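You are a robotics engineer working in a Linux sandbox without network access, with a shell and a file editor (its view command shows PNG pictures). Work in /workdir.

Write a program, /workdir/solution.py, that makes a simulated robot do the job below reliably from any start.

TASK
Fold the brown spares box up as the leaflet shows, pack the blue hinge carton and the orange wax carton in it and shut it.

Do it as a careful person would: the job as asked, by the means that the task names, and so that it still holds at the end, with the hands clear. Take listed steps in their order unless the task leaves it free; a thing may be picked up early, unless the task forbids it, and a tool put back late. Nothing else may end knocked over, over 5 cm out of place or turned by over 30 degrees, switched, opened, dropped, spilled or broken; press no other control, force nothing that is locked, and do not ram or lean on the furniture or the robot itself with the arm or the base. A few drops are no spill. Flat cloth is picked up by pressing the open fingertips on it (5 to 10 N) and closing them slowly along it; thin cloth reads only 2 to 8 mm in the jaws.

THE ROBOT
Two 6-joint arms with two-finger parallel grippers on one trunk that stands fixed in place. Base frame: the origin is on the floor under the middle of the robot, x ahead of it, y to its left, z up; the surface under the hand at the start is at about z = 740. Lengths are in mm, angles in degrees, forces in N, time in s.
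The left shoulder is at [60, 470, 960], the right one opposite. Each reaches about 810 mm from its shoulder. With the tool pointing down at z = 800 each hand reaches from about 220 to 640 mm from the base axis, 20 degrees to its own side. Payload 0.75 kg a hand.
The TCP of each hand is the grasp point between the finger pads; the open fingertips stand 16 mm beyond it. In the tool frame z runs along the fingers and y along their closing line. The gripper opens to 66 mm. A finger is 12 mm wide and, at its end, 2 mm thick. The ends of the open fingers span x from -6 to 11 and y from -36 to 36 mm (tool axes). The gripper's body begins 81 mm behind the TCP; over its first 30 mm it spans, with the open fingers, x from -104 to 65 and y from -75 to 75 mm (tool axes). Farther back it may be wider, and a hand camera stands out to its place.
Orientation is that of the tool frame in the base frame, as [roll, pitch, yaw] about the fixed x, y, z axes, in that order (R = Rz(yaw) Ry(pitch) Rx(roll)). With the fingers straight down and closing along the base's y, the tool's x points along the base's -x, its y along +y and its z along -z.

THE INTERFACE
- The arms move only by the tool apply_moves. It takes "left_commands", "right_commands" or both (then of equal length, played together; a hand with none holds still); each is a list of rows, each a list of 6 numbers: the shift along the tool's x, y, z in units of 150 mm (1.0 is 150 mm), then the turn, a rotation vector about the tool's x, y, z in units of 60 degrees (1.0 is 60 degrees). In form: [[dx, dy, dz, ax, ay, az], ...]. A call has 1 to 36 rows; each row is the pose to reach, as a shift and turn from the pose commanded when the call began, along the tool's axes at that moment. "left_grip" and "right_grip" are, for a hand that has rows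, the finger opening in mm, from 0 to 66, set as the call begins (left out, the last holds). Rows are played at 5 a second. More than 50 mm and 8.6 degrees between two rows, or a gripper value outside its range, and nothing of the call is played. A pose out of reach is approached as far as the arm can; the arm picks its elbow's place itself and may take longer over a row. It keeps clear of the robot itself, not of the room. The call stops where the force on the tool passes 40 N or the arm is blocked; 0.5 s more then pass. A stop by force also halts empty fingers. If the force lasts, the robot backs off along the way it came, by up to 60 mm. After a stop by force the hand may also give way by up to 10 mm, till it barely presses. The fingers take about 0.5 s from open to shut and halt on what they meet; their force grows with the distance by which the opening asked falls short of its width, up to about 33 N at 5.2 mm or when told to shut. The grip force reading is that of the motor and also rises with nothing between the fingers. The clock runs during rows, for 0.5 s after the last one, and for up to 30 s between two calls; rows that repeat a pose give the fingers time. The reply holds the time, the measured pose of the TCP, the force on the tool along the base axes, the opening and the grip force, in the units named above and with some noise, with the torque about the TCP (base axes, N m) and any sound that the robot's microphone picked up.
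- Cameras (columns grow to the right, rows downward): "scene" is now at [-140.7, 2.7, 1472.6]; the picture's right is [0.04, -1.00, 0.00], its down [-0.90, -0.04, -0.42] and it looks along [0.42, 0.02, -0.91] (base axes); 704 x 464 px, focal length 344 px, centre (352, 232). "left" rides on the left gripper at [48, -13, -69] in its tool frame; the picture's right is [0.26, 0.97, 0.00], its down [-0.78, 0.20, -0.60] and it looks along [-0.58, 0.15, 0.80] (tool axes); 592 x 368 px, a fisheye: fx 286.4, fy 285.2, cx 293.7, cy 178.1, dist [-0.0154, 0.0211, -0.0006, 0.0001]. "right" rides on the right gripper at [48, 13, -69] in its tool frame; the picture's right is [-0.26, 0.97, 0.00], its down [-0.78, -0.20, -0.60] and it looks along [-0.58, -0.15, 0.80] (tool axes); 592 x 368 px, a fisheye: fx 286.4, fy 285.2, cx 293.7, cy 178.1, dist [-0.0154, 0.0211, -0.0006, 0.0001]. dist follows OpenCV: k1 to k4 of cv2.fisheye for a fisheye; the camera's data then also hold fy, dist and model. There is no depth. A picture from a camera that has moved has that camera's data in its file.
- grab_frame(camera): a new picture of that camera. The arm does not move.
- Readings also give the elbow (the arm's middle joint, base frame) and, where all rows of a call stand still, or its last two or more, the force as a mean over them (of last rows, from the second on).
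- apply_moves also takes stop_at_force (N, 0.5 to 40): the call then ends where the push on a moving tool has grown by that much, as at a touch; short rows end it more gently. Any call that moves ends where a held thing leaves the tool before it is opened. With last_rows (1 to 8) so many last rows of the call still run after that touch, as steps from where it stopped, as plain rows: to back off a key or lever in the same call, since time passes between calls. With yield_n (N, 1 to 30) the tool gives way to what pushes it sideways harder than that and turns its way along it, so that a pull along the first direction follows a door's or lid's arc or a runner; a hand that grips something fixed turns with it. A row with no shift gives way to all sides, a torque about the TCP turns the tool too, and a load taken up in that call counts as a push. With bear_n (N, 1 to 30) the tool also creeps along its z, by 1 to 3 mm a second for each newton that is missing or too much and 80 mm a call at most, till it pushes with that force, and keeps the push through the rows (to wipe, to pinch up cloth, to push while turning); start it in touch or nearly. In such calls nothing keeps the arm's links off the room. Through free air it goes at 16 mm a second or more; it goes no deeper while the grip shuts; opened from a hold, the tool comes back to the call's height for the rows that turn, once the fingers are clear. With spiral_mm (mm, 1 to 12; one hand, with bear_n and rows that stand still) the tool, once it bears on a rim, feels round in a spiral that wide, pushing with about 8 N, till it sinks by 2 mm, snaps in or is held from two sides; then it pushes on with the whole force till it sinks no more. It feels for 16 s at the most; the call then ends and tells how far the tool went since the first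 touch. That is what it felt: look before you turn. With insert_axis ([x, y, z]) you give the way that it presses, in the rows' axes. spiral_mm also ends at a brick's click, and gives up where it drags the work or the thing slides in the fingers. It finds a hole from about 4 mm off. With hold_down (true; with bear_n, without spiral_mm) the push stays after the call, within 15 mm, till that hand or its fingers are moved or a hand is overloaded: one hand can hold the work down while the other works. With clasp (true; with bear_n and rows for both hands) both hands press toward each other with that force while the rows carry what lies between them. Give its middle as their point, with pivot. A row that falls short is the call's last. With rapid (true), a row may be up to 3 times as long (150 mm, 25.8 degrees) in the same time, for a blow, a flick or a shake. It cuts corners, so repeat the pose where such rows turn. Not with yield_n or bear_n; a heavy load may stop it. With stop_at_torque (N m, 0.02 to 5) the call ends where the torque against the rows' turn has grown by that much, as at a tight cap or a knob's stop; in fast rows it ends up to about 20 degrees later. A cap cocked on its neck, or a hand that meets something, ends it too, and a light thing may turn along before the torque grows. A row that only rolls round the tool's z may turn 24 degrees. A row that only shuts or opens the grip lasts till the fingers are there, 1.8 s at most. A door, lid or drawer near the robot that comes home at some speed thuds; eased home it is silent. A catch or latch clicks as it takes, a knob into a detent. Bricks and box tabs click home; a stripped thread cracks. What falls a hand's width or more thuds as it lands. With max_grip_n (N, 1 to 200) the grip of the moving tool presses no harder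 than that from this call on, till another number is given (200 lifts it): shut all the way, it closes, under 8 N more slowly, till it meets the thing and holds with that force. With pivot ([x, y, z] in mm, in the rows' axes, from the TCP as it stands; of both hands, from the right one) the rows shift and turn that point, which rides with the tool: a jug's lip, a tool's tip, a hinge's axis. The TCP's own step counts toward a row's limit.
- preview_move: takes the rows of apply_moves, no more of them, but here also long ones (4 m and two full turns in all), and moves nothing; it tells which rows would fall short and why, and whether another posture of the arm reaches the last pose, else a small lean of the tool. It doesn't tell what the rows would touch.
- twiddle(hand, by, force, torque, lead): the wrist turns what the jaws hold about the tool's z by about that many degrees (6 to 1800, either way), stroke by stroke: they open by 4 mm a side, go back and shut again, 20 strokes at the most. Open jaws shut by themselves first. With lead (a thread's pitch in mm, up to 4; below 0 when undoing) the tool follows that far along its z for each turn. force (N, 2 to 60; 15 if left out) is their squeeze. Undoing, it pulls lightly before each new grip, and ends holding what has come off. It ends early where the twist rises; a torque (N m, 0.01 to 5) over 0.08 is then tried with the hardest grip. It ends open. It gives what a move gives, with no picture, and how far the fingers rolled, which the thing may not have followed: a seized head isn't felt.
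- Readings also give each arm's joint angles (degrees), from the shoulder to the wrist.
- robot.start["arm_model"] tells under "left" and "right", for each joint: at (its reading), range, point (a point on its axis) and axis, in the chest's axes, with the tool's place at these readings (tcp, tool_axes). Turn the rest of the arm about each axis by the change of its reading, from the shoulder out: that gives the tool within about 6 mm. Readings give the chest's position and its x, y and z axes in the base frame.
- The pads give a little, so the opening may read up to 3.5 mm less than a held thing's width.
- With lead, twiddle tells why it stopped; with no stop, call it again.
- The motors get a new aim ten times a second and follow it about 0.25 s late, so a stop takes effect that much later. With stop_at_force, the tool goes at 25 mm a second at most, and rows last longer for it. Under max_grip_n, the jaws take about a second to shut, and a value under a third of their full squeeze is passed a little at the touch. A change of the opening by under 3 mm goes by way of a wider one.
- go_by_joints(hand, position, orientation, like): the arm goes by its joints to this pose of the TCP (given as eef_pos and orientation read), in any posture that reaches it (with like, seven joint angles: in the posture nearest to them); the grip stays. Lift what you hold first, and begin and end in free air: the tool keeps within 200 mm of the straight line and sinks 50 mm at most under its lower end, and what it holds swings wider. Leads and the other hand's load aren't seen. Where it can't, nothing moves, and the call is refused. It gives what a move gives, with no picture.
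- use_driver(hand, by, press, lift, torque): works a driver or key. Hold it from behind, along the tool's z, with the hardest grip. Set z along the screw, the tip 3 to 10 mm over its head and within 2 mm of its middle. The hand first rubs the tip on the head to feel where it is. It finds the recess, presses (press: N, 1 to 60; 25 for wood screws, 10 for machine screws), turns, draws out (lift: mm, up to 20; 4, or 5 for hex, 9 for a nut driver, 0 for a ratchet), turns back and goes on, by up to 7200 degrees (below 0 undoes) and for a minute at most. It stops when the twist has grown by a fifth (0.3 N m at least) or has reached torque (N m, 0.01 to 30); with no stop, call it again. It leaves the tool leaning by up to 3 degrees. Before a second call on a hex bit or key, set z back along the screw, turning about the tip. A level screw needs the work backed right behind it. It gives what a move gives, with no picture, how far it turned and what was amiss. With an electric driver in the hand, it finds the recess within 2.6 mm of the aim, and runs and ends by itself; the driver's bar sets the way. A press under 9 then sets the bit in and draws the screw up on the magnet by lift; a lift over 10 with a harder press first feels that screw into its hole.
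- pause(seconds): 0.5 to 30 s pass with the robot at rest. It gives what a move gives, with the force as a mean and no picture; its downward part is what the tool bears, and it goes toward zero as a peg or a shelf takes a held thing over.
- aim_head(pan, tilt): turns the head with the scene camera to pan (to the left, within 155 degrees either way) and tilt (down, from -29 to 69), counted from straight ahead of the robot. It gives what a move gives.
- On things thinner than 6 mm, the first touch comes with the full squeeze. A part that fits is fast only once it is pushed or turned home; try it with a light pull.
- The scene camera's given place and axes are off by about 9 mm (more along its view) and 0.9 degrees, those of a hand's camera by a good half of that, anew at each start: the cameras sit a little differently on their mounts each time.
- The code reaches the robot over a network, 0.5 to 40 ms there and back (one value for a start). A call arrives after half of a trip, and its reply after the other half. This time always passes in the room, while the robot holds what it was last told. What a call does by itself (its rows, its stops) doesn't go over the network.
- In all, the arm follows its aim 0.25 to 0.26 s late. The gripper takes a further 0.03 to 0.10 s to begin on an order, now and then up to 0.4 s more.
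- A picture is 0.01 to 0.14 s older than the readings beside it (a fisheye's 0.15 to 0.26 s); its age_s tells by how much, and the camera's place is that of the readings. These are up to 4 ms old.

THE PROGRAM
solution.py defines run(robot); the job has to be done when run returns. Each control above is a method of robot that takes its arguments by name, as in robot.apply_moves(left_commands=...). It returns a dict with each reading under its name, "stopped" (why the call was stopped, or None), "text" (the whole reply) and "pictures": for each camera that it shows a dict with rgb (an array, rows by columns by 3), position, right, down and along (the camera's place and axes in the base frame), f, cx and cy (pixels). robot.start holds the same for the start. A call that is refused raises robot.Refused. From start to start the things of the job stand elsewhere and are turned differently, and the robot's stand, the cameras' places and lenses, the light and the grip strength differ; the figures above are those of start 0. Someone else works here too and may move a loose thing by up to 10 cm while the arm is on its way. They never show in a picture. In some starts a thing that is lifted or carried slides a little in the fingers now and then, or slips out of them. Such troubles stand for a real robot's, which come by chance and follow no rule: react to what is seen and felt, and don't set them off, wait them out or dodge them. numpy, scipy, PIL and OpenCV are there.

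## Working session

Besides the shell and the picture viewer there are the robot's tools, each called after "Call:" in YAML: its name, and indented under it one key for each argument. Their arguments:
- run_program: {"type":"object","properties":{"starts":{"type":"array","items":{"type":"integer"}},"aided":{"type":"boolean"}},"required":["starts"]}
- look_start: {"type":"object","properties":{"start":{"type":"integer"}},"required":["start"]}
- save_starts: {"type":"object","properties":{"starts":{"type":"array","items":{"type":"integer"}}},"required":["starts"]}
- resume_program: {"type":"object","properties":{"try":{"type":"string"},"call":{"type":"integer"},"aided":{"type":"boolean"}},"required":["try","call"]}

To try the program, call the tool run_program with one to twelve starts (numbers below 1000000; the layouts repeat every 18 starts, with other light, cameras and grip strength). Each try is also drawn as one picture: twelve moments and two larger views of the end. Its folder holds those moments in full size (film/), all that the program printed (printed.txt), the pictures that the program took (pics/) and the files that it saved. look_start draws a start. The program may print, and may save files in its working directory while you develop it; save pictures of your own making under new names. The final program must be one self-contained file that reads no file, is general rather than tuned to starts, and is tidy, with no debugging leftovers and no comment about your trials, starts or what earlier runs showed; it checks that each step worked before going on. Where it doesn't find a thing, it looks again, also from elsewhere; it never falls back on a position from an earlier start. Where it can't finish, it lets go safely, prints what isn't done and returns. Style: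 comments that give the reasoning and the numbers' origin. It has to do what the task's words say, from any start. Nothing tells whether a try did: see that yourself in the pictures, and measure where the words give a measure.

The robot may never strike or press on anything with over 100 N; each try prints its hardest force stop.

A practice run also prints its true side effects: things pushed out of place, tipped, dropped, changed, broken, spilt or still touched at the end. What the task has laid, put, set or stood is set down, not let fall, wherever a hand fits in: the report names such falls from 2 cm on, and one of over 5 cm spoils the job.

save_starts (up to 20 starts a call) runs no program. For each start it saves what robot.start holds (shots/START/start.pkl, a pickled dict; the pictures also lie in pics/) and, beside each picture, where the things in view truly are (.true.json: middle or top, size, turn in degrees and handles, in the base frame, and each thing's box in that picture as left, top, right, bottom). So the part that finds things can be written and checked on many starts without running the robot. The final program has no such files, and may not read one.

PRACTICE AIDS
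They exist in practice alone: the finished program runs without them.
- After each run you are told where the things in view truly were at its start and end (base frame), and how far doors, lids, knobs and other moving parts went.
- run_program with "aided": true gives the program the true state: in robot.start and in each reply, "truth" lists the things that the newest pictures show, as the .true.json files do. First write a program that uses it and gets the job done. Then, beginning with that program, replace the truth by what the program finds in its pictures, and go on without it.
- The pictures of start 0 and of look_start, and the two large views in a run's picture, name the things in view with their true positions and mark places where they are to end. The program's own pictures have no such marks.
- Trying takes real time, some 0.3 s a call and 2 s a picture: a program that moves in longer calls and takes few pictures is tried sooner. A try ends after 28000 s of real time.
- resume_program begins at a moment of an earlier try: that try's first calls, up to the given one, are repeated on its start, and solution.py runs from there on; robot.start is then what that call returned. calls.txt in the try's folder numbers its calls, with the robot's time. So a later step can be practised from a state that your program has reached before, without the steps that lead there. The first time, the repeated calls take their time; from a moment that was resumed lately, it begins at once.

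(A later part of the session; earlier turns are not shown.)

```bash
cd /workdir && wc -l src/*.py && cat src/e_job.py
```

```text
  171 src/a_geom.py
  129 src/b_box.py
  334 src/c_vision.py
  213 src/d_motion.py
  889 src/e_job.py
    8 src/z_run.py
 1744 total
# ----------------------------------------------------------------------------- the job

# Where the box is put for each stage (x, y, yaw). Each place lets both hands reach their work,
# keeps them off the chest plate and keeps the lid short of the leaflet that stands behind it.
PLACE_FOR_BACK, PLACE_FOR_FRONT = vec(315, 25, 20), vec(348, 20, 14)
PLACE_FOR_SIDES, PLACE_FOR_LID = vec(425, 0, 0), vec(380, 0, 0)
# Where each hand's carton waits: just outside the 250 mm circle that the blank's sides sweep.
PARKING = {'left': {'x': 325, 'y': 440, 'yaw': 90}, 'right': {'x': 290, 'y': -290, 'yaw': 90}}
LOW = 14                            # height at which cartons are carried over the table
WALL = {'front': -1, 'back': 1}
# Calibration views, for the right hand: aim point (u, v) on the blank, distance of the fingertips,
# azimuth off the line from the shoulder, dip and roll. They vary every joint as the work does.
CALIBRATION_VIEWS = [(40, -70, 200, 0, 80, 0), (0, -130, 110, 0, 88, 120), (80, -20, 170, 50, 50, 150),
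                     (120, -40, 190, 50, 38, 10), (60, 30, 130, 20, 62, -40), (130, -110, 130, 0, 88, -130),
                     (110, -80, 170, -50, 55, -60), (20, -150, 120, -20, 80, 30)]


def place_of(thing):
    return vec(thing['x'], thing['y'], thing['yaw'])


def distance(place, other):
    """How far apart two places of the box are; a degree moves its edges by about 3 mm."""
    return np.abs((place - other) * (1, 1, 3)).max()


def placed(box, place):
    return {**box, 'x': place[0], 'y': place[1], 'yaw': place[2]}


class Job(Rig):

    def __init__(self, robot):
        super().__init__(robot)
        self.parked = set()

    # ------------------------------------------------------------------------- looking

    def look(self, *hands, unsure=None, closely=False):
        """Fit the box to new pictures; unsure gives the folds that have changed, with their likely angles.

        Returns how far the box lies from where it was thought to be."""
        unsure = unsure or {}
        expected = self.box = {**self.box, **unsure}
        for close, cameras in ((self.close_views(*hands) if closely else [], hands), ([], SIDE)):
            box, share = follow(close + self.views('scene', *cameras), expected, list(unsure))
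            if share > 0.35:
                self.box = box
                return distance(place_of(box), place_of(expected))
        raise Trouble('the box is not to be seen')

    def close_views(self, hand):
        """Two views of the hand's side of the box; from afar an ear hardly stands out against the board."""
        s, views = SIDE[hand], []
        for place, azimuth in ((vec(-90, 165 * s, 105), -55), (vec(-15, 160 * s, 115), -90)):
            self.travel(hand, place, pointing(azimuth * s, 73), OPEN)
            views += self.views(hand)
        self.stand_by(hand)
        return views

    def hover(self, hand, place, axes, grip, unsure=None):
        """Stop short of the work and look from there, until the box is where the hand was aimed."""
        for _ in range(4):
            self.travel(hand, place, axes, grip)
            if self.look(hand, unsure=unsure) < 15:
                return
        raise Trouble('the box keeps moving')

    def require(self, name, angle):
        if self.box[name] < angle:
            raise Trouble(f'the {name} fold stands at only {self.box[name]:.0f} degrees')

    def stand_by(self, hand):
        """Beside the box, out of the scene camera's view of it, with the hand's camera on it."""
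        s = SIDE[hand]
        self.let_go(hand)
        self.arms[hand].tip = TIP
        middle = Shape(self.box).points(slice(None), MARK_PLACE).mean(0)
        axes = pointing(-s * np.interp(middle[0], [350, 450], [92, 75]), 62)
        self.travel(hand, *relative(box_frame(self.box), (vec(350, 290 * s, TABLE + 190), axes)), OPEN)

    def find_blank(self):
        """Find the flat blank with the scene camera, turning the head if need be."""
        for pan in (0, 25, -25):
            self.call('aim_head', pan=pan, tilt=55)
            view, = self.views('scene')
            box = search_place([view], {'x': 350, 'y': 0, 'yaw': 0}, 240, 60)
            agreeing, showing = view.agreement(box, camera_on_box(view, box, view.pose))
            if agreeing > max(0.5 * showing, 60):
                self.box = box
                return view
        raise Trouble('the flat blank is not to be seen')

    def calibration_views(self, hand):
        s, views = SIDE[hand], []
        origin = relative(box_frame(self.box), (shoulder(hand), np.eye(3)))[0]
        for u, v, gap, azimuth, dip, roll in CALIBRATION_VIEWS:
            target = vec(u, -s * v, 0)
            outward = unit((target - origin) * (1, 1, 0))
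            axes = pointing(np.degrees(np.arctan2(outward[1], outward[0])) - s * azimuth, dip, -s * roll)
            for inward in (0, 30, -30, 60, -60, 90, 120, 160):
                place = target - gap * axes[:, 2] - inward * outward
                if self.can_reach(hand, place, axes):
                    self.travel(hand, place, axes)
                    views.append((hand, *self.views(hand), self.arms[hand].q))
                    break
        self.stand_by(hand)
        return views

    def survey(self):
        """Find the blank, and use it as a target to calibrate both arms and all three cameras."""
        for hand in SIDE:
            self.stand_by(hand)
        self.find_blank()
        before = place_of(self.box)
        shots = self.calibration_views('left') + self.calibration_views('right')
        scene = self.find_blank()
        if np.abs(place_of(self.box) - before).max() > 5:
            raise Trouble('the blank was moved during calibration')
        self.calibrate(shots, scene)

    def calibrate(self, shots, scene):
        rough, views = self.box, [view for _, view, _ in shots]
        spread = np.r_[20, 20, 2, ERROR_SPREAD, ERROR_SPREAD]

        def errors(x):
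            return {'left': x[3:18], 'right': x[18:]}

        def build(x):
            return (placed(rough, place_of(rough) + x[:3]),
                    [self.arms[hand].camera_pose(q, errors(x)[hand]) for hand, _, q in shots])

        def pose_misfit(x, found):
            box, poses = build(x)
            gaps = [relative(relative(box_frame(box), poses[i]), pose) for i, pose in found.items()]
            return np.concatenate([np.r_[p / 3, turn_vector(R)] for p, R in gaps] + [x / spread])

        # At first the stated camera poses are too far off to match lines by. So each picture is
        # searched on its own, and the arms are fitted to the poses of those that fit well.
        x = np.zeros(len(spread))
        for reach, swing in ((64, 8), (24, 4)):
            box, poses = build(x)
            found = {}
            for i, view in enumerate(views):
                view.pose = poses[i]
                seen = search_place([view], box, reach, swing)
                pose = camera_on_box(view, seen, view.pose)
                agreeing, showing = view.agreement(seen, pose)
                if agreeing > max(0.68 * showing, 30):
                    found[i] = relative(box_frame(seen), pose)
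            x = least_squares(pose_misfit, x, args=(found,), loss='soft_l1', x_scale=spread, max_nfev=20).x
        x = adjust(views, build, spread, (4, 2.5, 2), x)
        box, poses = build(x)
        shares = [np.divide(*np.add(view.agreement(box, pose), (0, 1))) for view, pose in zip(views, poses)]
        for hand in SIDE:
            if sum(share > 0.6 for share, shot in zip(shares, shots) if shot[0] == hand) < 5:
                raise Trouble(f'the pictures of the {hand} hand do not fit together')
        for hand, arm in self.arms.items():
            arm.errors = errors(x)[hand]
            arm.goal = arm.true_pose(arm.aimed)
        stated = stated_pose(scene.picture)
        p, R = relative(stated, compose(box_frame(box), relative(box_frame(rough), scene.pose)))
        self.scene_error = adjust([scene], lambda y: (box, [nudged(stated, y)]), vec(9, 9, 14, 1, 1, 1),
                                  (6, 3, 2, 2), np.r_[p, turn_vector(R)])
        self.box = box

    # ------------------------------------------------------------------------- holding the box

    def upright(self, hand, place, closing, lean=0):
        """Axes for fingers that point down, leaning away from the shoulder, and close along closing;
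        of the two ways round, the one that turns the wrist less."""
        frame = box_frame(self.box)
        azimuth = np.degrees(np.arctan2(closing[0], -closing[1]))
        if pointing(azimuth, 0)[:, 2] @ (place - frame[1].T @ (shoulder(hand) - frame[0])) < 0:
            azimuth += 180
        return pointing(azimuth, 90 - lean)

    def press(self, hand, u, v, force, height=CARD, dip=51):
        """Pin the blank to the table with shut fingers that slant in from the hand's own side."""
        arm, place, ways = self.arms[hand], vec(u, v, height), []
        if not arm.holding:
            arm.tip, axes = vec(7.5, 0, 16), pointing(-103 * SIDE[hand], dip)
            self.travel(hand, place + 40 * (UP - axes[:, 2]), axes, 0)
            ways = [to(place + 12 * UP), to(place + 4 * UP), to(place)]
        elif arm.holding != ('press', u, v):
            # With only its front wall up, the blank would tip onto its lid; so the fingers stay low.
            ways = [to(), to(self.where(hand)[0] + 7 * UP), to(place + 7 * UP), to(place)]
        self.move(hand, *ways, to(push=-force * UP))
        arm.holding = 'press', u, v

    def clamp_front(self, hand, v, destination):
        """Hold the box by its front wall, v mm to the hand's side, after sliding it to a destination."""
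        arm, s = self.arms[hand], SIDE[hand]
        if arm.holding == ('clamp', v):
            return
        if not self.arms[OTHER[hand]].pins_blank:
            self.stand_by(OTHER[hand])
        self.let_go(hand)
        # The tips stay 10 mm above the packed cartons, and the hand comes and goes by the front,
        # since the bent flap overhangs the box.
        arm.tip, place, axes = TIP, vec(-66.5, v * s, 32), pointing(-90 * s, 75, 180)
        self.hover(hand, place + (-35, 30 * s, 67), axes, 44)
        self.move(hand, to(place + 42 * UP, axes), to(place))
        self.move(hand, grip=0)
        if not 0.8 < arm.opening < 6:
            raise Trouble('the front wall is not in the jaws')
        if self.arms[OTHER[hand]].pins_blank:
            self.stand_by(OTHER[hand])
        if distance(place_of(self.box), destination) > 12:
            self.drag(hand, place + UP, axes, destination)
        self.move(hand, to(push=-8 * UP))
        arm.holding = 'clamp', v

    def drag(self, hand, place, axes, *destinations):
        """Slide the box, held at the given pose, through places on the table."""
        ways, last = [], place_of(self.box)
        for destination in destinations:
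            count = int(np.abs((destination - last) * (1, 1, 4)).max() / 18) + 1
            ways += [to(*relative(box_frame(self.box), compose(box_frame(placed({}, stop)), (place, axes))))
                     for stop in np.linspace(last, destination, count + 1)[1:]]
            last = destination
        self.move(hand, *ways)
        self.box = placed(self.box, last)

    def let_go(self, hand):
        arm = self.arms[hand]
        if not arm.holding:
            return
        place, axes = self.where(hand)
        if arm.holding[0] == 'clamp':
            self.move(hand)
            self.move(hand, to(), to(), to(), to(place + 42 * UP), to(place + (-35, 30 * SIDE[hand], 67)), grip=30)
        else:
            self.move(hand, to(), to(place + 9 * UP), to(place + 40 * (UP - axes[:, 2])))
        arm.holding = None

    def way_out(self, hand):
        """Waypoints that take an empty hand clear: over the lid, over the walls or out to its side."""
        (place, axes), s = self.where(hand), SIDE[hand]
        if 'flap' in self.box and abs(place[1]) < 45 and place[2] > 55:
            return [to(place - 50 * axes[:, 2]), to(vec(place[0] - 20, 50 * s, 235)), to(vec(0, 160 * s, 235))]
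        if axes[2, 2] < -sin(35):
            return [to(place + max(110 - place[2], 0) * UP)]
        return [to(place + max(190 - abs(place[1]), 0) * s * Y)]

    def back_off(self):
        """After trouble: stop pushing, put down what is held and draw the hands out the way they came in."""
        self.call('pause', seconds=0.5)
        for hand, arm in sorted(self.arms.items(), key=lambda item: bool(item[1].holding)):
            if not arm.pins_blank:
                arm.tip = TIP
                arm.settle()
            self.by_joints(hand, arm.aim(arm.goal, arm.push), arm.q)
            if arm.load and arm.opening > 38:
                place = self.where(hand)[0]
                self.lift(hand, max(100 - place[2], 0) * (abs(place[1]) < 170))
                self.put_aside(hand)
            elif not arm.holding:
                arm.load = None
                self.move(hand, grip=min(OPEN, arm.opening + 16))
                self.move(hand, *self.way_out(hand))
            if not arm.pins_blank:
                self.stand_by(hand)

    # ------------------------------------------------------------------------- front and back wall

    def crank(self, hand, name, u, crease, length, axes):
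        """Give a flat end panel a first bend, so that a finger can get at it.

        Nothing gets under board that lies on the table. So the jaws span the panel: one tip pins
        its crease, the other presses on its cut edge, and the hand rocks 30 degrees about the
        first. The edge comes up by friction, and the panel keeps about a third of that angle."""
        arm, s = self.arms[hand], SIDE[hand]
        place, down = vec(u, s * (crease + length + 4 - 66.3), CARD), -14 * UP
        inner, low_edge = -np.sign(s * axes[1, 1]), 7.5 if axes[2, 0] < 0 else -3.3
        # Rocked 2.6 degrees outward, the outer tip stands on the table as the inner one meets the board.
        arm.tip, landing = vec(low_edge, 33.3 * inner, 16), rot(X, -2.6 * s) @ axes
        self.hover(hand, place + 70 * UP, landing, OPEN)
        self.move(hand, to(place + 12 * UP, landing), to(place + 4 * UP), to(place), to(push=down))
        arm.tip = vec(low_edge, 31 * inner, 16)
        self.move(hand, *[to(place, push=down)] * 4, grip=52, squeeze=12)
        self.move(hand, to(place, rot(X, 30 * s) @ axes, down))
        held = arm.opening > 56.5                   # a tip that slips off the edge closes to about 54
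        arm.tip = vec(low_edge, 33.3 * inner, 16)
        self.move(hand, *[to(place, push=-4 * UP)] * 2, to(place + 4 * UP, rot(X, 15 * s) @ axes),
                  to(place + 50 * UP, axes), grip=OPEN)
        self.box[name] = 10 if held else 0
        if not held:
            raise Trouble(f'the finger slipped off the {name} panel')
< truncated lines 297-616 >
...asured=True))
        offset = self.load_offset(hand, 0)
        self.lift(hand, LOW)
        self.check_load(hand)
        if np.linalg.norm(offset) > 12:             # the box leaves it 15 mm at either end
            raise Trouble(f'the {name} is gripped off its middle')
        return offset

    def check_load(self, hand):
        arm = self.arms[hand]
        name = arm.load[0]
        if abs(arm.opening - CARTONS[name][1][1]) > 5:
            arm.load = None
            raise Trouble(f'the {name} is not in the jaws')

    def load_offset(self, hand, height):
        """How far off its intended seat the hand's camera sees a carton held at this height, in the tool's axes."""
        name, (p, R) = self.arms[hand].load
        carton = self.locate(name, self.views(hand), TABLE + height)
        if not carton:
            return np.zeros(3)
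        return relative(self.where(hand, measured=True), self.carton_pose(carton, height))[0] + R.T @ p

    def carry(self, hand, place, axes):
        """Take a held carton to a pose along a straight line, with the wrist turning the way it can."""
        arm, start = self.arms[hand], self.where(hand)[0]
        middle = arm.true_pose((arm.aimed + arm.readings_for(self.in_base(hand, place, axes))) / 2)
        self.move(hand, to((start + place) / 2, relative(box_frame(self.box), middle)[1]), to(place, axes))
        self.check_load(hand)

    def set_down(self, hand, place):
        """Lower a held carton, and open the jaws only if it has got down."""
        arm = self.arms[hand]
        self.move(hand, to(place + 8 * UP), to(place))
        if self.where(hand, measured=True)[0][2] > place[2] + 15:
            raise Trouble(f'something is in the way of the {arm.load[0]}')
        arm.load = None
        self.move(hand, grip=min(OPEN, arm.opening + 8))
        self.move(hand, to(place + 30 * UP), to(place + (-25, 0, 100)))

    def put_aside(self, hand):
        """Take the held carton to its parking place, at its present height."""
        arm = self.arms[hand]
        poses = [compose(self.carton_pose({**PARKING[hand], 'yaw': yaw}), arm.load[1]) for yaw in (90, -90)]
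        place, axes = min(poses, key=lambda pose: abs(arm.readings_for(self.in_base(hand, *pose))[5]))
        self.carry(hand, vec(*place[:2], self.where(hand)[0][2]), axes)
        self.set_down(hand, place)

    def park(self, name, carton):
        """Move a carton to where it is out of the blank's way and lies right for packing."""
        hand = CARTONS[name][0]
        offset = place_of(carton) - place_of(PARKING[hand])
        if np.linalg.norm(offset[:2]) < 20 and abs(sin(offset[2])) < sin(20):
            return carton
        self.pick(name, carton)
        self.put_aside(hand)
        return PARKING[hand]

    def park_cartons(self):
        """Park each carton as soon as the blank has left its place free."""
        for name, (hand, *_) in CARTONS.items():
            middle, R = self.carton_pose(PARKING[hand])
            ends = middle + np.outer((-30, 0, 30), R[:, 0])
            if name not in self.parked and max(depth_in(panel, ends).max() for panel in NAMES) < -35:
                self.stand_by(hand)
                self.park(name, self.find(name))
                self.stand_by(hand)
                self.parked.add(name)

    def packed(self, name):
        """Whether the carton lies flat on the box's floor, for only then do two cameras agree on its
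        place, and leaves room for flap and wings and for the fingers that bring the other carton."""
        hand, size = CARTONS[name][:2]
        s = SIDE[hand]
        self.travel(hand, vec(-45, 150 * s, 190), pointing(-60 * s, 70, 90 * s), OPEN)
        places = [self.locate(name, [view], TABLE + CARD) for view in self.views(hand, 'scene')]
        self.stand_by(hand)
        if not all(places):
            return False
        (middle, R), (other_middle, _) = map(self.carton_pose, places)
        reach = np.abs(R) @ size / 2
        return (np.linalg.norm(middle - other_middle) < 12 and -57 < middle[0] - reach[0] < 30
                and abs(middle[1]) + reach[1] < 90 and (hand == 'right' or middle[1] - reach[1] > -2))

    def pack(self, name):
        """Lay a carton lengthwise from front to back in its hand's half of the box."""
        hand = CARTONS[name][0]
        arm, s = self.arms[hand], SIDE[hand]

        def target():
            poses = [compose((vec(2, 34 * s, CARD), rot(UP, yaw)), arm.load[1]) for yaw in (0, 180)]
            return max(poses, key=lambda pose: pose[1][0, 0])

        if self.arms[OTHER[hand]].holding:
            self.stand_by(OTHER[hand])
        carton = self.find(name)
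        inside = depth_in('floor', self.carton_pose(carton)[0]) > 0
        # The hand leans toward the robot with its bracket on that side, to stay clear of the open lid.
        offset = self.pick(name, carton if inside else self.park(name, carton), 15, 180)
        ways = []
        if not inside:
            self.look()
            self.carry(hand, vec(-30, 185 * s, self.where(hand)[0][2]), target()[1])
            self.look()
            if np.linalg.norm(self.load_offset(hand, LOW) - offset) > 6:    # it may hang by the fingertips alone
                raise Trouble(f'the {name} has slid in the jaws')
            ways = [to(self.where(hand)[0] + 75 * UP), to(vec(-20, 34 * s, 94), target()[1]), to(target()[0] + 70 * UP)]
        place, axes = target()
        self.move(hand, *ways, to(place + LOW * UP, axes))
        self.check_load(hand)
        self.set_down(hand, place)
        if not self.packed(name):
            raise Trouble(f'the {name} does not lie well in the box')

    # ------------------------------------------------------------------------- the lid

    def fold_flap(self):
        """Clamp the tuck flap from the side and roll it forward; of 115 degrees about half stay."""
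        hand, arm = 'right', self.arms['right']
        self.clamp_front('left', 30, PLACE_FOR_LID)
        self.look(hand, unsure={name: self.box.get(name, 0) for name in ('lid', 'flap')})
        start = self.box['flap']

        def at(angle, v=80):
            return to(on_panel({**self.box, 'flap': angle}, 'flap', 286, -v),
                      rot(Y, 90 - self.box['back'] - self.box['lid'] - angle) @ pointing(90, 0, 180))

        arm.tip = TIP
        self.travel(hand, *at(start, 170)[:2], 50)
        self.move(hand, at(start))
        self.move(hand, grip=0, squeeze=15)
        self.move(hand, *map(at, arc(start, 115)))
        self.move(hand, *map(at, arc(115, 62)))
        self.move(hand, to(), to(), to(), at(62, 170), grip=30)
        self.stand_by(hand)
        self.look(hand, unsure={'lid': self.box['lid'], 'flap': 58, 'right wing': self.box['right wing']})
        self.require('flap', 40)

    def fold_wing(self, hand):
        """Push a wing round with the back of a finger, then pinch it nearly flat against the lid,
        so that it stays at about 87 degrees and goes in by itself."""
        arm, s, name, opening = self.arms[hand], SIDE[hand], f'{hand} wing', 56
        if not self.arms[OTHER[hand]].holding:
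            self.clamp_front(OTHER[hand], 30, PLACE_FOR_LID)
            self.look(hand, unsure={'lid': self.box['lid'], name: self.box.get(name, 0)})

        def at(angle, gap=2, radius=42):
            # The push also tips back wall and lid forward, until it points along their creases.
            folds = {'back': np.interp(angle, [0, 15, 40, 90], [self.box['back'], 93, 93, 89]), name: angle,
                     'lid': np.interp(angle, [0, 15, 40, 90], [0, 8, 8, 0]) + self.box['lid']}
            return to(on_panel(folds, name, 182, s * (97.6 + radius), -gap),
                      pointing(-s * np.interp(angle, [0, 90], [100, 90]), 20),
                      panel_poses(folds)[name][1][:, 2] * np.interp(angle, [0, 15, 40, 90], [0, 5, 5, 3.5]))

        arm.tip = vec(2, -s * (opening / 2 + 1), 16)
        self.travel(hand, *at(0, 25, 90)[:2], opening)
        self.move(hand, at(0, 15))
        for begin in (0, 45, 90):
            self.move(hand, *map(at, arc(begin, begin + 45, 5)))
        arm.tip, place = TIP, on_panel({**self.box, 'back': 89}, 'lid', 190, 67 * s, 5)
        self.move(hand, *[to(place)] * 5, grip=12)
        self.move(hand, to(place), to(place - 15 * X), grip=OPEN)
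        self.move(hand, to(place + (-15, 120 * s, 25)))
        self.stand_by(hand)
        self.look(hand, unsure={'back': 89, 'lid': self.box['lid'], name: 87})
        self.require(name, 80)

    def tuck_flap(self):
        """Straddle lid and flap, which bends the flap under, and swing both down till it is behind the front wall.

        To pass that wall the flap needs 103 degrees. It gets about 120 and no more, since its
        spring against the wall is what keeps the lid shut."""
        hand, arm, lid, flap = 'right', self.arms['right'], self.box['lid'], self.box['flap']

        def push(angle, along):
            # Across the lid it meets the crease's moment; along it, it keeps the flap bent under.
            return rot(Y, -angle) @ vec(np.interp(angle - lid, [0, 13], [1, -2]), 0, -along)

        def on_flap(angle, bend, along, gap=0):
            return to(on_panel({**self.box, 'lid': angle, 'flap': bend}, 'flap', 294, -15, -CARD / 2 - gap),
                      rot(Y, min(33 - angle, 5)) @ pointing(90, np.interp(angle, [0, 28], [62, 78])),
                      push(angle, along) * (gap == 0))

        # The creases take more force than the light box needs to slide, so it is pinned by its left wall.
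        self.press('left', -35, 106, 12, height=66, dip=25)
        arm.tip, (place, axes, _) = vec(4, 22, 16), on_flap(lid, flap, 0, 11)
        self.travel(hand, place + (0, -90, 30), axes, 44)
        self.move(hand, to(place))
        self.box['back'] = 91                       # pulled forward, it rests on its ears
        self.move(hand, on_flap(max(lid, 14), flap + 8, 2), on_flap(max(lid, 22), max(flap + 16, 90), 4),
                  on_flap(max(lid, 28), 117, 5), step=4)
        # The board sticks to the fingertips, so the swing starts from where the one on the lid really is.
        arm.tip = vec(4, -22, 16)
        place, axes = self.where(hand, measured=True)
        hinge = on_panel({'back': 91}, 'lid', 129.4, place[1], -CARD / 2)
        start = np.degrees(np.arctan2(hinge[0] - place[0], place[2] - hinge[2]))

        def swung(angle):
            R = rot(Y, start - angle)
            return to(hinge + R @ (place - hinge), R @ axes, push(angle, 5 * cos(angle)))

        # Swung faster than about 2 degrees a row, the lid would take the box along.
        self.move(hand, *map(swung, arc(start, 71, 5)), step=2.5)
        # The hand rights itself on the lid and so lets the flap spring against the wall. The jaws
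        # open only once the front finger is above that wall.
        self.move(hand, to(swung(76)[0], rot(Y, -22) @ pointing(90, 78), -2 * UP), step=3)
        for tilt, opening in ((11, 50), (0, 58)):
            arm.tip = vec(4, -opening / 2, 16)
            self.move(hand, to(swung(76)[0], rot(Y, -tilt) @ pointing(90, 78), -2 * UP), grip=opening, step=3)
        self.stand_by('left')
        self.look('left', unsure={'lid': 76, 'flap': 100})
        self.require('lid', 62)
        self.require('flap', 85)

    def shut_lid(self):
        """Tuck the flap in and press the lid shut with one finger."""
        hand, arm = 'right', self.arms['right']

        def on_lid(angle):
            return on_panel({'back': 90, 'lid': angle}, 'lid', 220, -15, -CARD / 2)

        if self.box['lid'] < 15 and distance(place_of(self.box), PLACE_FOR_LID) > 40:
            self.clamp_front('left', 30, PLACE_FOR_LID)
        for either in SIDE:
            self.stand_by(either)
        self.look(*SIDE, unsure={name: self.box[name] for name in ('lid', 'flap')})
        if self.box['lid'] < 62:                    # only a flap behind the front wall keeps it lower
            self.tuck_flap()
        else:
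            arm.tip = vec(4, -29, 16)
            self.travel(hand, on_lid(self.box['lid']) + 50 * UP, pointing(90, 78), 58)
        self.move(hand, to(on_lid(91), rot(Y, 8) @ pointing(90, 78), -7 * UP), step=3)
        self.call('pause', seconds=20)              # the lid's crease relaxes meanwhile
        self.move(hand, to(on_lid(91) + 10 * UP), to(on_lid(91) + 90 * UP))
        self.stand_by(hand)
        self.box['flap'] = 88
        self.look(*SIDE, unsure={'lid': 90, 'left wing': 90, 'right wing': 90})
        for name, angle in (('lid', 85), ('left wing', 45), ('right wing', 45)):
            self.require(name, angle)

    # ------------------------------------------------------------------------- the whole

    def steps(self):
        """The leaflet's order. Each step comes with the folds that it may leave at any angle if it fails."""
        steps = [('find the blank', self.survey, []),
                 ('move the cartons aside', self.park_cartons, []),
                 ('bring the blank within reach', self.fetch_blank, ['left back ear']),
                 ('start the back wall', partial(self.start_wall, 'back'), ['back', 'right back ear']),
                 ('move the cartons aside', self.park_cartons, []),
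                 ('start the front wall', partial(self.start_wall, 'front'), ['front', 'right front ear']),
                 ('fold up the front wall', self.fold_front, ['front']),
                 ('fold up the back wall', self.fold_back, ['back'])]
        for hand in ('left', 'right'):
            steps += [(f'fold in the {hand} ears', partial(self.fold_ears, hand), [])]
        for hand in ('right', 'left'):
            folds = [f'{hand} outer', f'{hand} inner']
            steps += [(f'raise the {hand} wall', partial(self.raise_side, hand), folds),
                      (f'lock the {hand} wall', partial(self.lock_side, hand), folds)]
        steps += [(f'pack the {name}', partial(self.pack, name), []) for name in CARTONS]
        steps += [('fold the tuck flap', self.fold_flap, ['flap'])]
        for hand in ('right', 'left'):
            steps += [(f'fold the {hand} wing', partial(self.fold_wing, hand), [f'{hand} wing'])]
        return steps + [('shut the lid', self.shut_lid, ['lid', 'flap'])]

    def attempt(self, what, step, folds):
        """Do one step. After trouble the hands back off, and the step starts again from what is seen then."""
        for again in range(5):
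            try:
                if again:
                    self.back_off()
                if again and step != self.survey:
                    self.look(*SIDE, unsure={name: self.box.get(name, 0) for name in folds})
                step()
                return True
            except (Trouble, self.robot.Refused) as trouble:
                print(f'Trying to {what}: {trouble}')
        with suppress(Trouble, self.robot.Refused):
            self.back_off()
            self.stand_by('left')
        return False
```

```bash
cd /workdir && sed -n 297,620p src/e_job.py
```

```text
        if self.box.get(ear, 0) < 7:
            self.crank(hand, ear, 88 * k, 105, 63, self.ear_axes(hand, wall))
        # The tips stay just above the neighbouring flat panel, and the raised ear is between them.
        arm.tip, place = TIP, vec(96.7 * k, 136 * s, 5.3)
        axes = self.upright(hand, place, X)
        self.hover(hand, place + 70 * UP, axes, OPEN, {ear: self.box[ear]})
        self.require(ear, 4)
        self.move(hand, to(place + 10 * UP, axes), to(place))
        self.move(hand, grip=44)
        if not 51 < arm.opening < 60:
            raise Trouble(f'the {ear} is not in the jaws')
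        self.drag(hand, place + 2 * UP, axes, *destinations)
        return place, axes

    def fetch_blank(self):
        """Where the right hand cannot reach its back ear, the left hand first brings the blank over."""
        self.arms['right'].tip = TIP
        if not self.can_reach('right', vec(97, -120, 5), pointing(0, 90)):
            self.take_ear('left', 'back', vec(*PLACE_FOR_BACK[:2], self.box['yaw']), PLACE_FOR_BACK - (0, 0, 8))
            self.move('left', grip=OPEN)
            self.lift('left', 60)
            self.stand_by('left')
            self.look()

    def start_wall(self, wall):
        """Bend a long wall by its ear, as far as the hand can tilt; about 20 degrees of that stay."""
        hand, k = 'right', WALL[wall]
        if self.box.get(wall, 0) > 13:
            return
        self.let_go('left')
        # The blank is drawn in before it is turned, so that its lid does not sweep far back.
        route = [vec(*PLACE_FOR_BACK[:2], self.box['yaw']), PLACE_FOR_BACK] if wall == 'back' else [PLACE_FOR_FRONT]
        place, axes = self.take_ear(hand, wall, *route)
        crease, peak = vec(66.5 * k, place[1], CARD / 2), 56 if wall == 'back' else 50

        def at(angle):
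            # The ear is held a little raised, so that the inner tip clears the side wall beside it.
            R = rot(Y, -k * angle)
            return to(crease + R @ (place - crease + (0, 2, 7)), R @ rot(X, -6) @ axes)

        self.press('left', 12, 65, 16)
        self.move(hand, at(0), *map(at, arc(0, peak)), *[at(peak)] * 8, *map(at, arc(peak, 22)))
        self.move(hand, grip=OPEN)
        place, axes = self.where(hand)
        self.move(hand, to(place - 10 * axes[:, 2]), to(place - 80 * axes[:, 2]))
        self.look(hand, unsure={wall: 21, f'{hand} {wall} ear': 12})
        self.require(wall, 13)

    def fold_front(self):
        """Hook a finger under the front wall and push it over. A crease keeps only about 60 % of
        the angle at which it is held for some seconds, so an upright wall takes 155 degrees."""
        hand, arm, v = 'right', self.arms['right'], -42

        def at(angle, force=1):
            if angle <= 90:             # the wall's edge slides up the slanted finger
                height = np.interp(angle, [22, 55, 90], [6, 38, 49])
                return to(vec(-68 - 62.5 * cos(angle), v, height), push=vec(4, 0, 2 * cos(angle)) * force)
            radius = np.interp(angle, [90, 130], [48, 55])
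            return to(on_panel({'front': angle}, 'front', -66.5 - radius, v, -CARD / 2),
                      push=vec(sin(angle), 0, cos(angle)) * 5 * force)

        self.press('left', 12, 65, 14)
        start = self.box['front']
        if start < 35:
            # Left bent, the cranked ear would prop the wall on the side panel past 90 degrees.
            # Pressing it flat takes the wall down with it, which springs back to 10 degrees.
            arm.tip, place, start = TIP, vec(-92, -150, CARD), 10
            self.travel(hand, place + 60 * UP, pointing(90, 75), 0)
            self.move(hand, to(place + 10 * UP), *[to(place, push=-7 * UP)] * 9)
            self.lift(hand, 60)
        arm.tip, place = vec(2, 33.3, 16), at(start)[0] - X * np.interp(start, [22, 60], [2, 15])
        self.travel(hand, place + 64 * UP, pointing(90, 58), OPEN)
        self.move(hand, to(place))
        self.move(hand, *map(at, arc(start, 90, 10)))
        self.look(hand, unsure={'front': 80})       # the sliding edge drags the blank along by some 15 mm
        for begin, end, step in ((80, 135, 10), (135, 155, 2)):
            self.move(hand, *map(at, arc(begin, end, step)))
        self.call('pause', seconds=15)
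        self.move(hand, *[at(angle, 0) for angle in arc(155, 90, 20)], to(vec(-100, v, 40)), to(vec(-100, v - 30, 90)))
        self.move(hand, to(vec(60, -250, 130)))
        self.look(hand, unsure={'front': 90, 'left front ear': -33, 'right front ear': -33})
        self.require('front', 75)

    def fold_back(self):
        """Clamp the lid's right wing and swing back wall and lid over, past the front wall."""
        hand, arm, helper = 'right', self.arms['right'], self.arms['left']

        def at(angle, v=120, force=0):
            # The wing's own fold and a slant of the hand keep the gripper's body off the table.
            wing, slant = np.interp(angle, [22, 150], [20, -16]), np.interp(angle, [22, 90, 150], [22, -10, -20])
            return to(on_panel({'back': angle, 'right wing': wing}, 'right wing', 208, -v),
                      rot(Y, 90 - angle) @ rot(UP, -wing) @ rot(X, slant) @ pointing(90, 0, 180),
                      force * vec(-2 * sin(angle), 0, -np.interp(angle, [22, 90], [0, 3])))

        def on_wall(angle):
            return on_panel({'back': angle}, 'back', 131, 50, -CARD / 2)

        if distance(place_of(self.box), PLACE_FOR_FRONT) > 15:      # the wing would be out of reach
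            self.clamp_front(hand, 62, PLACE_FOR_FRONT)
        self.press('left', 15, 200, 16)
        self.let_go(hand)
        arm.tip, start = TIP, max(self.box['back'], 32)
        if start < 45:
            axes = rot(Y, 85) @ rot(UP, -24) @ rot(X, 22) @ pointing(90, 0, 180)
            self.travel(hand, vec(185, -200, 90), axes, OPEN)
            self.move(hand, to(vec(185, -185, 56)), to(vec(196, -120, 56)))
        else:
            self.travel(hand, *at(start, 200)[:2], OPEN)
        self.move(hand, at(start))
        self.move(hand, grip=0, squeeze=15)
        if arm.opening < 0.8:
            raise Trouble('the wing is not in the jaws')
        for begin, end in ((start, 90), (90, 130), (130, 149)):
            self.move(hand, *[at(angle, force=1) for angle in arc(begin, end, 10)])
        self.move(hand, to(push=(1, 0, -5)))
        # From here on the lid's crease would give instead, so the left hand presses the wall itself.
        self.let_go('left')
        helper.tip = TIP
        self.travel('left', on_wall(141) + 45 * UP, pointing(-90, 58))
        self.move('left', to(on_wall(141)))
        self.play({'left': self.path('left', [to(on_wall(146), push=-12 * UP), to(on_wall(160), push=-18 * UP)], 1.2),
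                   hand: self.path(hand, [to(*at(152)[:2], -3 * UP)], 1)})
        self.call('pause', seconds=15)
        self.move('left', to(on_wall(146)), to(on_wall(138)), to(on_wall(141) + 60 * UP))
        self.press('left', 15, 200, 12)
        self.move(hand, *[at(angle, force=(angle - 94) / 65) for angle in arc(152, 94)])
        self.move(hand, to(), to(), to(), at(94, 200), grip=OPEN)
        self.let_go('left')
        self.stand_by(hand)
        self.look(hand, unsure={'back': 87, 'lid': 0, 'right wing': 0, 'left back ear': -33, 'right back ear': -33})
        self.require('back', 80)

    # ------------------------------------------------------------------------- ears and side walls

    def fold_ears(self, hand):
        """Sweep both ears of one side round their upright creases with shut fingers."""
        arm, s = self.arms[hand], SIDE[hand]
        ears = {wall: f'{hand} {wall} ear' for wall in ('back', 'front')}
        # Azimuth, dip and roll at the start and the end of the sweep; they keep the hand clear of
        # the lid, of the table and of the other hand.
        postures = {'back': vec((105, 40, 30), (62, 40, 90)), 'front': vec((70, 68, 10), (95, 38, 25))}

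        def at(wall, angle, gap=3, force=0):
            folds, (first, last) = {wall: 91, ears[wall]: angle}, postures[wall] * (-s, 1, -s)
            u = WALL[wall] * (66.5 + np.interp(angle, [-10, 60], [19, 28]))
            return to(on_panel(folds, ears[wall], u, 153 * s, -CARD / 2 - gap),
                      pointing(*first + (last - first) * max(angle, 0) / 146),
                      panel_poses(folds)[ears[wall]][1][:, 2] * force)

        self.clamp_front(OTHER[hand], 62, PLACE_FOR_SIDES)
        self.look(hand, unsure={ear: self.box.get(ear, 0) for ear in ears.values()}, closely=True)
        for wall, ear in ears.items():
            # Folding a wall over bends its ears outward, by up to 45 degrees.
            arm.tip, start = TIP, min(self.box[ear], -42)
            place, axes, _ = at(wall, start, 20)
            self.travel(hand, place + (0, 25 * s * (wall == 'back'), 55), axes, 0)
            self.move(hand, to(place))
            for begin, end in ((start, 80), (80, 146)):
                self.move(hand, *[at(wall, angle, force=1.3) for angle in arc(begin, end, 10)])
            self.call('pause', seconds=2)
            self.move(hand, *[at(wall, angle) for angle in arc(146, 65, 25)], to(at(wall, 65)[0] + (0, 20 * s, 50)))
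        self.look(hand, unsure=dict.fromkeys(ears.values(), 80), closely=True)
        for ear in ears.values():
            self.require(ear, 62)

    @staticmethod
    def side_posture(hand, dip):
        """Axes for the side walls: the jaws close across the wall, tilted out by 90 - dip."""
        return rot(X, SIDE[hand] * (dip - 90)) @ pointing(0, 83, 180)

    def on_side(self, hand, outer, rolled, force, radius, gap=2):
        """Waypoint behind the inner wall, radius mm from its crease, with the outer wall at one angle and
        the double crease above it rolled by another; the lower crease of the two takes most of that."""
        top, name = np.interp(rolled, [10, 20, 45, 115], [0, 4, 22, 90]), f'{hand} inner'
        folds = {f'{hand} outer': outer, f'{hand} top': top, name: rolled - top}
        return to(on_panel(folds, name, -6, SIDE[hand] * (178.1 + radius), -gap), self.side_posture(hand, 76),
                  panel_poses(folds)[name][1][:, 2] * force)

    def raise_side(self, hand):
        """Hook the outer finger under a side wall, stand it up and break the lower of its two top creases."""
        arm, s = self.arms[hand], SIDE[hand]
        outer, top, inner = (f'{hand} {part}' for part in ('outer', 'top', 'inner'))
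        at, axes, inward = partial(self.on_side, hand), self.side_posture(hand, 76), -s * Y
        self.clamp_front(OTHER[hand], 62, PLACE_FOR_SIDES)
        if sum(self.box.get(name, 0) for name in (outer, top, inner)) < 7:
            self.crank(hand, inner, -8, 178.1, 61.6, pointing(0, 82, 180))
        arm.tip = vec(2, -33 * s, 16)
        self.travel(hand, vec(-6, 254 * s, 40), axes, OPEN)
        self.move(hand, to(vec(-6, 250 * s, 15)), to(vec(-6, 247 * s, 2.5)), to(vec(-6, 233 * s, 2.5), push=inward))
        # The edge rides 10 mm up the finger at first; then the tip works its way down the wall's back.
        self.move(hand, *[to(at(angle, 19, 0, 61.6)[0] + 10 * axes[:, 2], push=3 * inward + 1.5 * UP)
                          for angle in arc(0, 24)], step=12)
        self.move(hand, *[at(angle, 20, 1.5, np.interp(angle, [24, 45, 70], [52, 46, 40])) for angle in arc(24, 70)],
                  at(75, 18, 1, 14), at(89, 22, 2, 14))
        # Pushed close to the double crease, its lower half gives first, which the tabs need to reach their slots.
        self.move(hand, *[to(at(90, angle, 0, 13 + angle / 22)[0], push=3.5 * inward - 2 * sin(angle) * UP)
                          for angle in arc(22, 110)])
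        self.move(hand, at(90, 70, 0, 18), at(70, 60, 0, 18), at(48, 55, 0, 20, 6), to(vec(-6, 160 * s, 115)))
        self.box[top], self.clicks = 35, 0
        self.look(hand, unsure={outer: 48, inner: 14})
        self.require(outer, 35)

    def roll_side(self, hand):
        """Stand a side wall up again and wipe its inner wall down over the ears; the jaws end astride both."""
        arm, s, opening, at = self.arms[hand], SIDE[hand], 28, partial(self.on_side, hand)
        if self.box[f'{hand} top'] + self.box[f'{hand} inner'] < 85:
            # The inner wall still points up, so the back of the inner finger gets behind it.
            arm.tip = vec(2, s * (opening / 2 + 1), 16)
            self.travel(hand, vec(-6, 160 * s, 115), self.side_posture(hand, 76), opening)
            self.move(hand, at(48, 55, 0, 18, 6))
            self.move(hand, *[at(angle, rolled, angle / 30, 17) for angle, rolled in ((65, 70), (80, 85), (90, 105))],
                      step=10)
        else:
            # Rolled before, it lies on the ears, where a finger would jam it; open and tilted, the jaws clear it.
            arm.tip = vec(2, -s * OPEN / 2, 16)
            self.travel(hand, vec(-6, 175 * s, 100), self.side_posture(hand, 64), OPEN)
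            self.move(hand, to(vec(-6, 175 * s, 46)))
            for width in (OPEN, 53, 40, opening):
                arm.tip = vec(2, -s * width / 2, 16)
                self.move(hand, to(vec(-6, 110 * s, 48), push=-3 * s * Y), grip=width, step=8)
        arm.tip = vec(2, -s * opening / 2, 16)
        self.move(hand, *[to(vec(-6, 109.5 * s, height), self.side_posture(hand, dip), (0, -3 * s, -3))
                          for height, dip in ((46, 78), (37, 86), (30, 90), (14, 90))], step=6)

    def lock_side(self, hand):
        """Roll the inner wall over the ears, squeeze the double wall and slide down it till the tabs click."""
        arm, s = self.arms[hand], SIDE[hand]
        outer, top, inner = (f'{hand} {part}' for part in ('outer', 'top', 'inner'))
        self.clamp_front(OTHER[hand], 62, PLACE_FOR_SIDES)
        self.roll_side(hand)
        self.call('pause', seconds=6)               # the lower crease sets, and will draw the tabs down
        arm.tip = TIP
        for _ in range(6):
            # Rising while the jaws shut eases the tabs over the floor. A light grip frees the ears
            # between the walls, so that the inner wall can follow the fingers down.
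            self.move(hand, to(vec(-6, 105 * s, 24)), grip=0, step=3)
            self.move(hand, grip=0, squeeze=4)
            self.move(hand, *[to(vec(-6, 105.5 * s, 10), push=-7 * UP)] * 5, step=3)
            if self.clicks < 2:
                self.move(hand, *[to(push=-5 * UP)] * 4, grip=9.5)
            if self.clicks >= 2:
                break
            self.move(hand, to(vec(-6, 105 * s, 22)))
        self.move(hand, to(vec(-6, 105 * s, 20)), grip=30)
        self.lift(hand, 70)
        self.box.update(dict.fromkeys((outer, top, inner, f'{hand} front ear', f'{hand} back ear'), 90))
        self.stand_by(hand)
        self.look(hand, unsure={outer: 90})
        self.require(outer, 78)
        # The tabs click a millimetre before they are right down. Fingers laid across the rim level it.
        self.box[outer] = 90
        self.press(hand, -6, 98 * s, 9, height=66, dip=20)
        self.call('pause', seconds=3)
        self.stand_by(hand)
        if not self.clicks:
            raise Trouble('the tabs have not clicked home')

    # ------------------------------------------------------------------------- the cartons

    def locate(self, name, views, base=TABLE):
        """The carton's place from the first of these views in which its outline fits, or None."""
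        fits = [find_carton(view, name, self.box, base) for view in views]
        return next((place for good in (0.88, 0.75) for place, fit in fits if fit > good), None)

    def find(self, name):
        """Look for a carton with the scene camera, then with its hand's camera from several places."""
        hand = CARTONS[name][0]
        place = self.locate(name, self.views('scene'))
        for x, y in ((330, 330), (480, 380), (350, 150)):
            if place:
                break
            self.arms[hand].tip = TIP
            pose = vec(x, y * SIDE[hand], TABLE + 250), pointing(0, 85)
            self.travel(hand, *relative(box_frame(self.box), pose), OPEN)
            place = self.locate(name, self.views(hand, 'scene'))
        if not place:
            raise Trouble(f'the {name} is not to be seen')
        return place

    def carton_grasp(self, hand, carton, lean, roll):
        """A pose that grips a carton across its width: at its middle, or as near to that as can be reached."""
        middle, R = self.carton_pose(carton)
        choices = product((0, 12, -12, 24, -24), (0, 14, -14, 28, -28))
        for tilt, along in sorted(choices, key=lambda choice: np.hypot(*choice)):
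            place = middle + along * R[:, 0] + 5 * UP
            axes = self.upright(hand, place, R[:, 1], lean + tilt) @ rot(UP, roll)
            if self.can_reach(hand, place, axes):
                return place, axes
        raise Trouble('the carton cannot be reached')

    def carton_pose(self, carton, height=0):
        """A carton's frame, at the middle of its underside, in the box frame."""
        middle, R = relative(box_frame(self.box), box_frame(carton))
        return middle + height * UP, R

    def pick(self, name, carton, lean=0, roll=0):
        """Grip a carton and raise it just off its ground; gives its offset in the jaws."""
        hand = CARTONS[name][0]
        arm = self.arms[hand]
        arm.tip = TIP
        for _ in range(4):
            place, axes = self.carton_grasp(hand, carton, lean, roll)
            self.travel(hand, place + 90 * UP, axes, OPEN)
            aimed_at, carton = carton, self.locate(name, self.views(hand)) or self.find(name)
            if np.linalg.norm(place_of(carton)[:2] - place_of(aimed_at)[:2]) < 20:
                break
        place, axes = self.carton_grasp(hand, carton, lean, roll)
        self.travel(hand, place + 70 * UP, axes)
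        self.move(hand, to(place), step=12)
        if self.where(hand, measured=True)[0][2] > place[2] + 8:
            raise Trouble(f'a finger has come down on the {name}')
        self.move(hand, to(), to(), grip=30, squeeze=20)
        arm.load = name, relative(self.carton_pose(carton), self.where(hand, measured=True))
        offset = self.load_offset(hand, 0)
        self.lift(hand, LOW)
        self.check_load(hand)
        if np.linalg.norm(offset) > 12:             # the box leaves it 15 mm at either end
            raise Trouble(f'the {name} is gripped off its middle')
        return offset

    def check_load(self, hand):
        arm = self.arms[hand]
        name = arm.load[0]
        if abs(arm.opening - CARTONS[name][1][1]) > 5:
```

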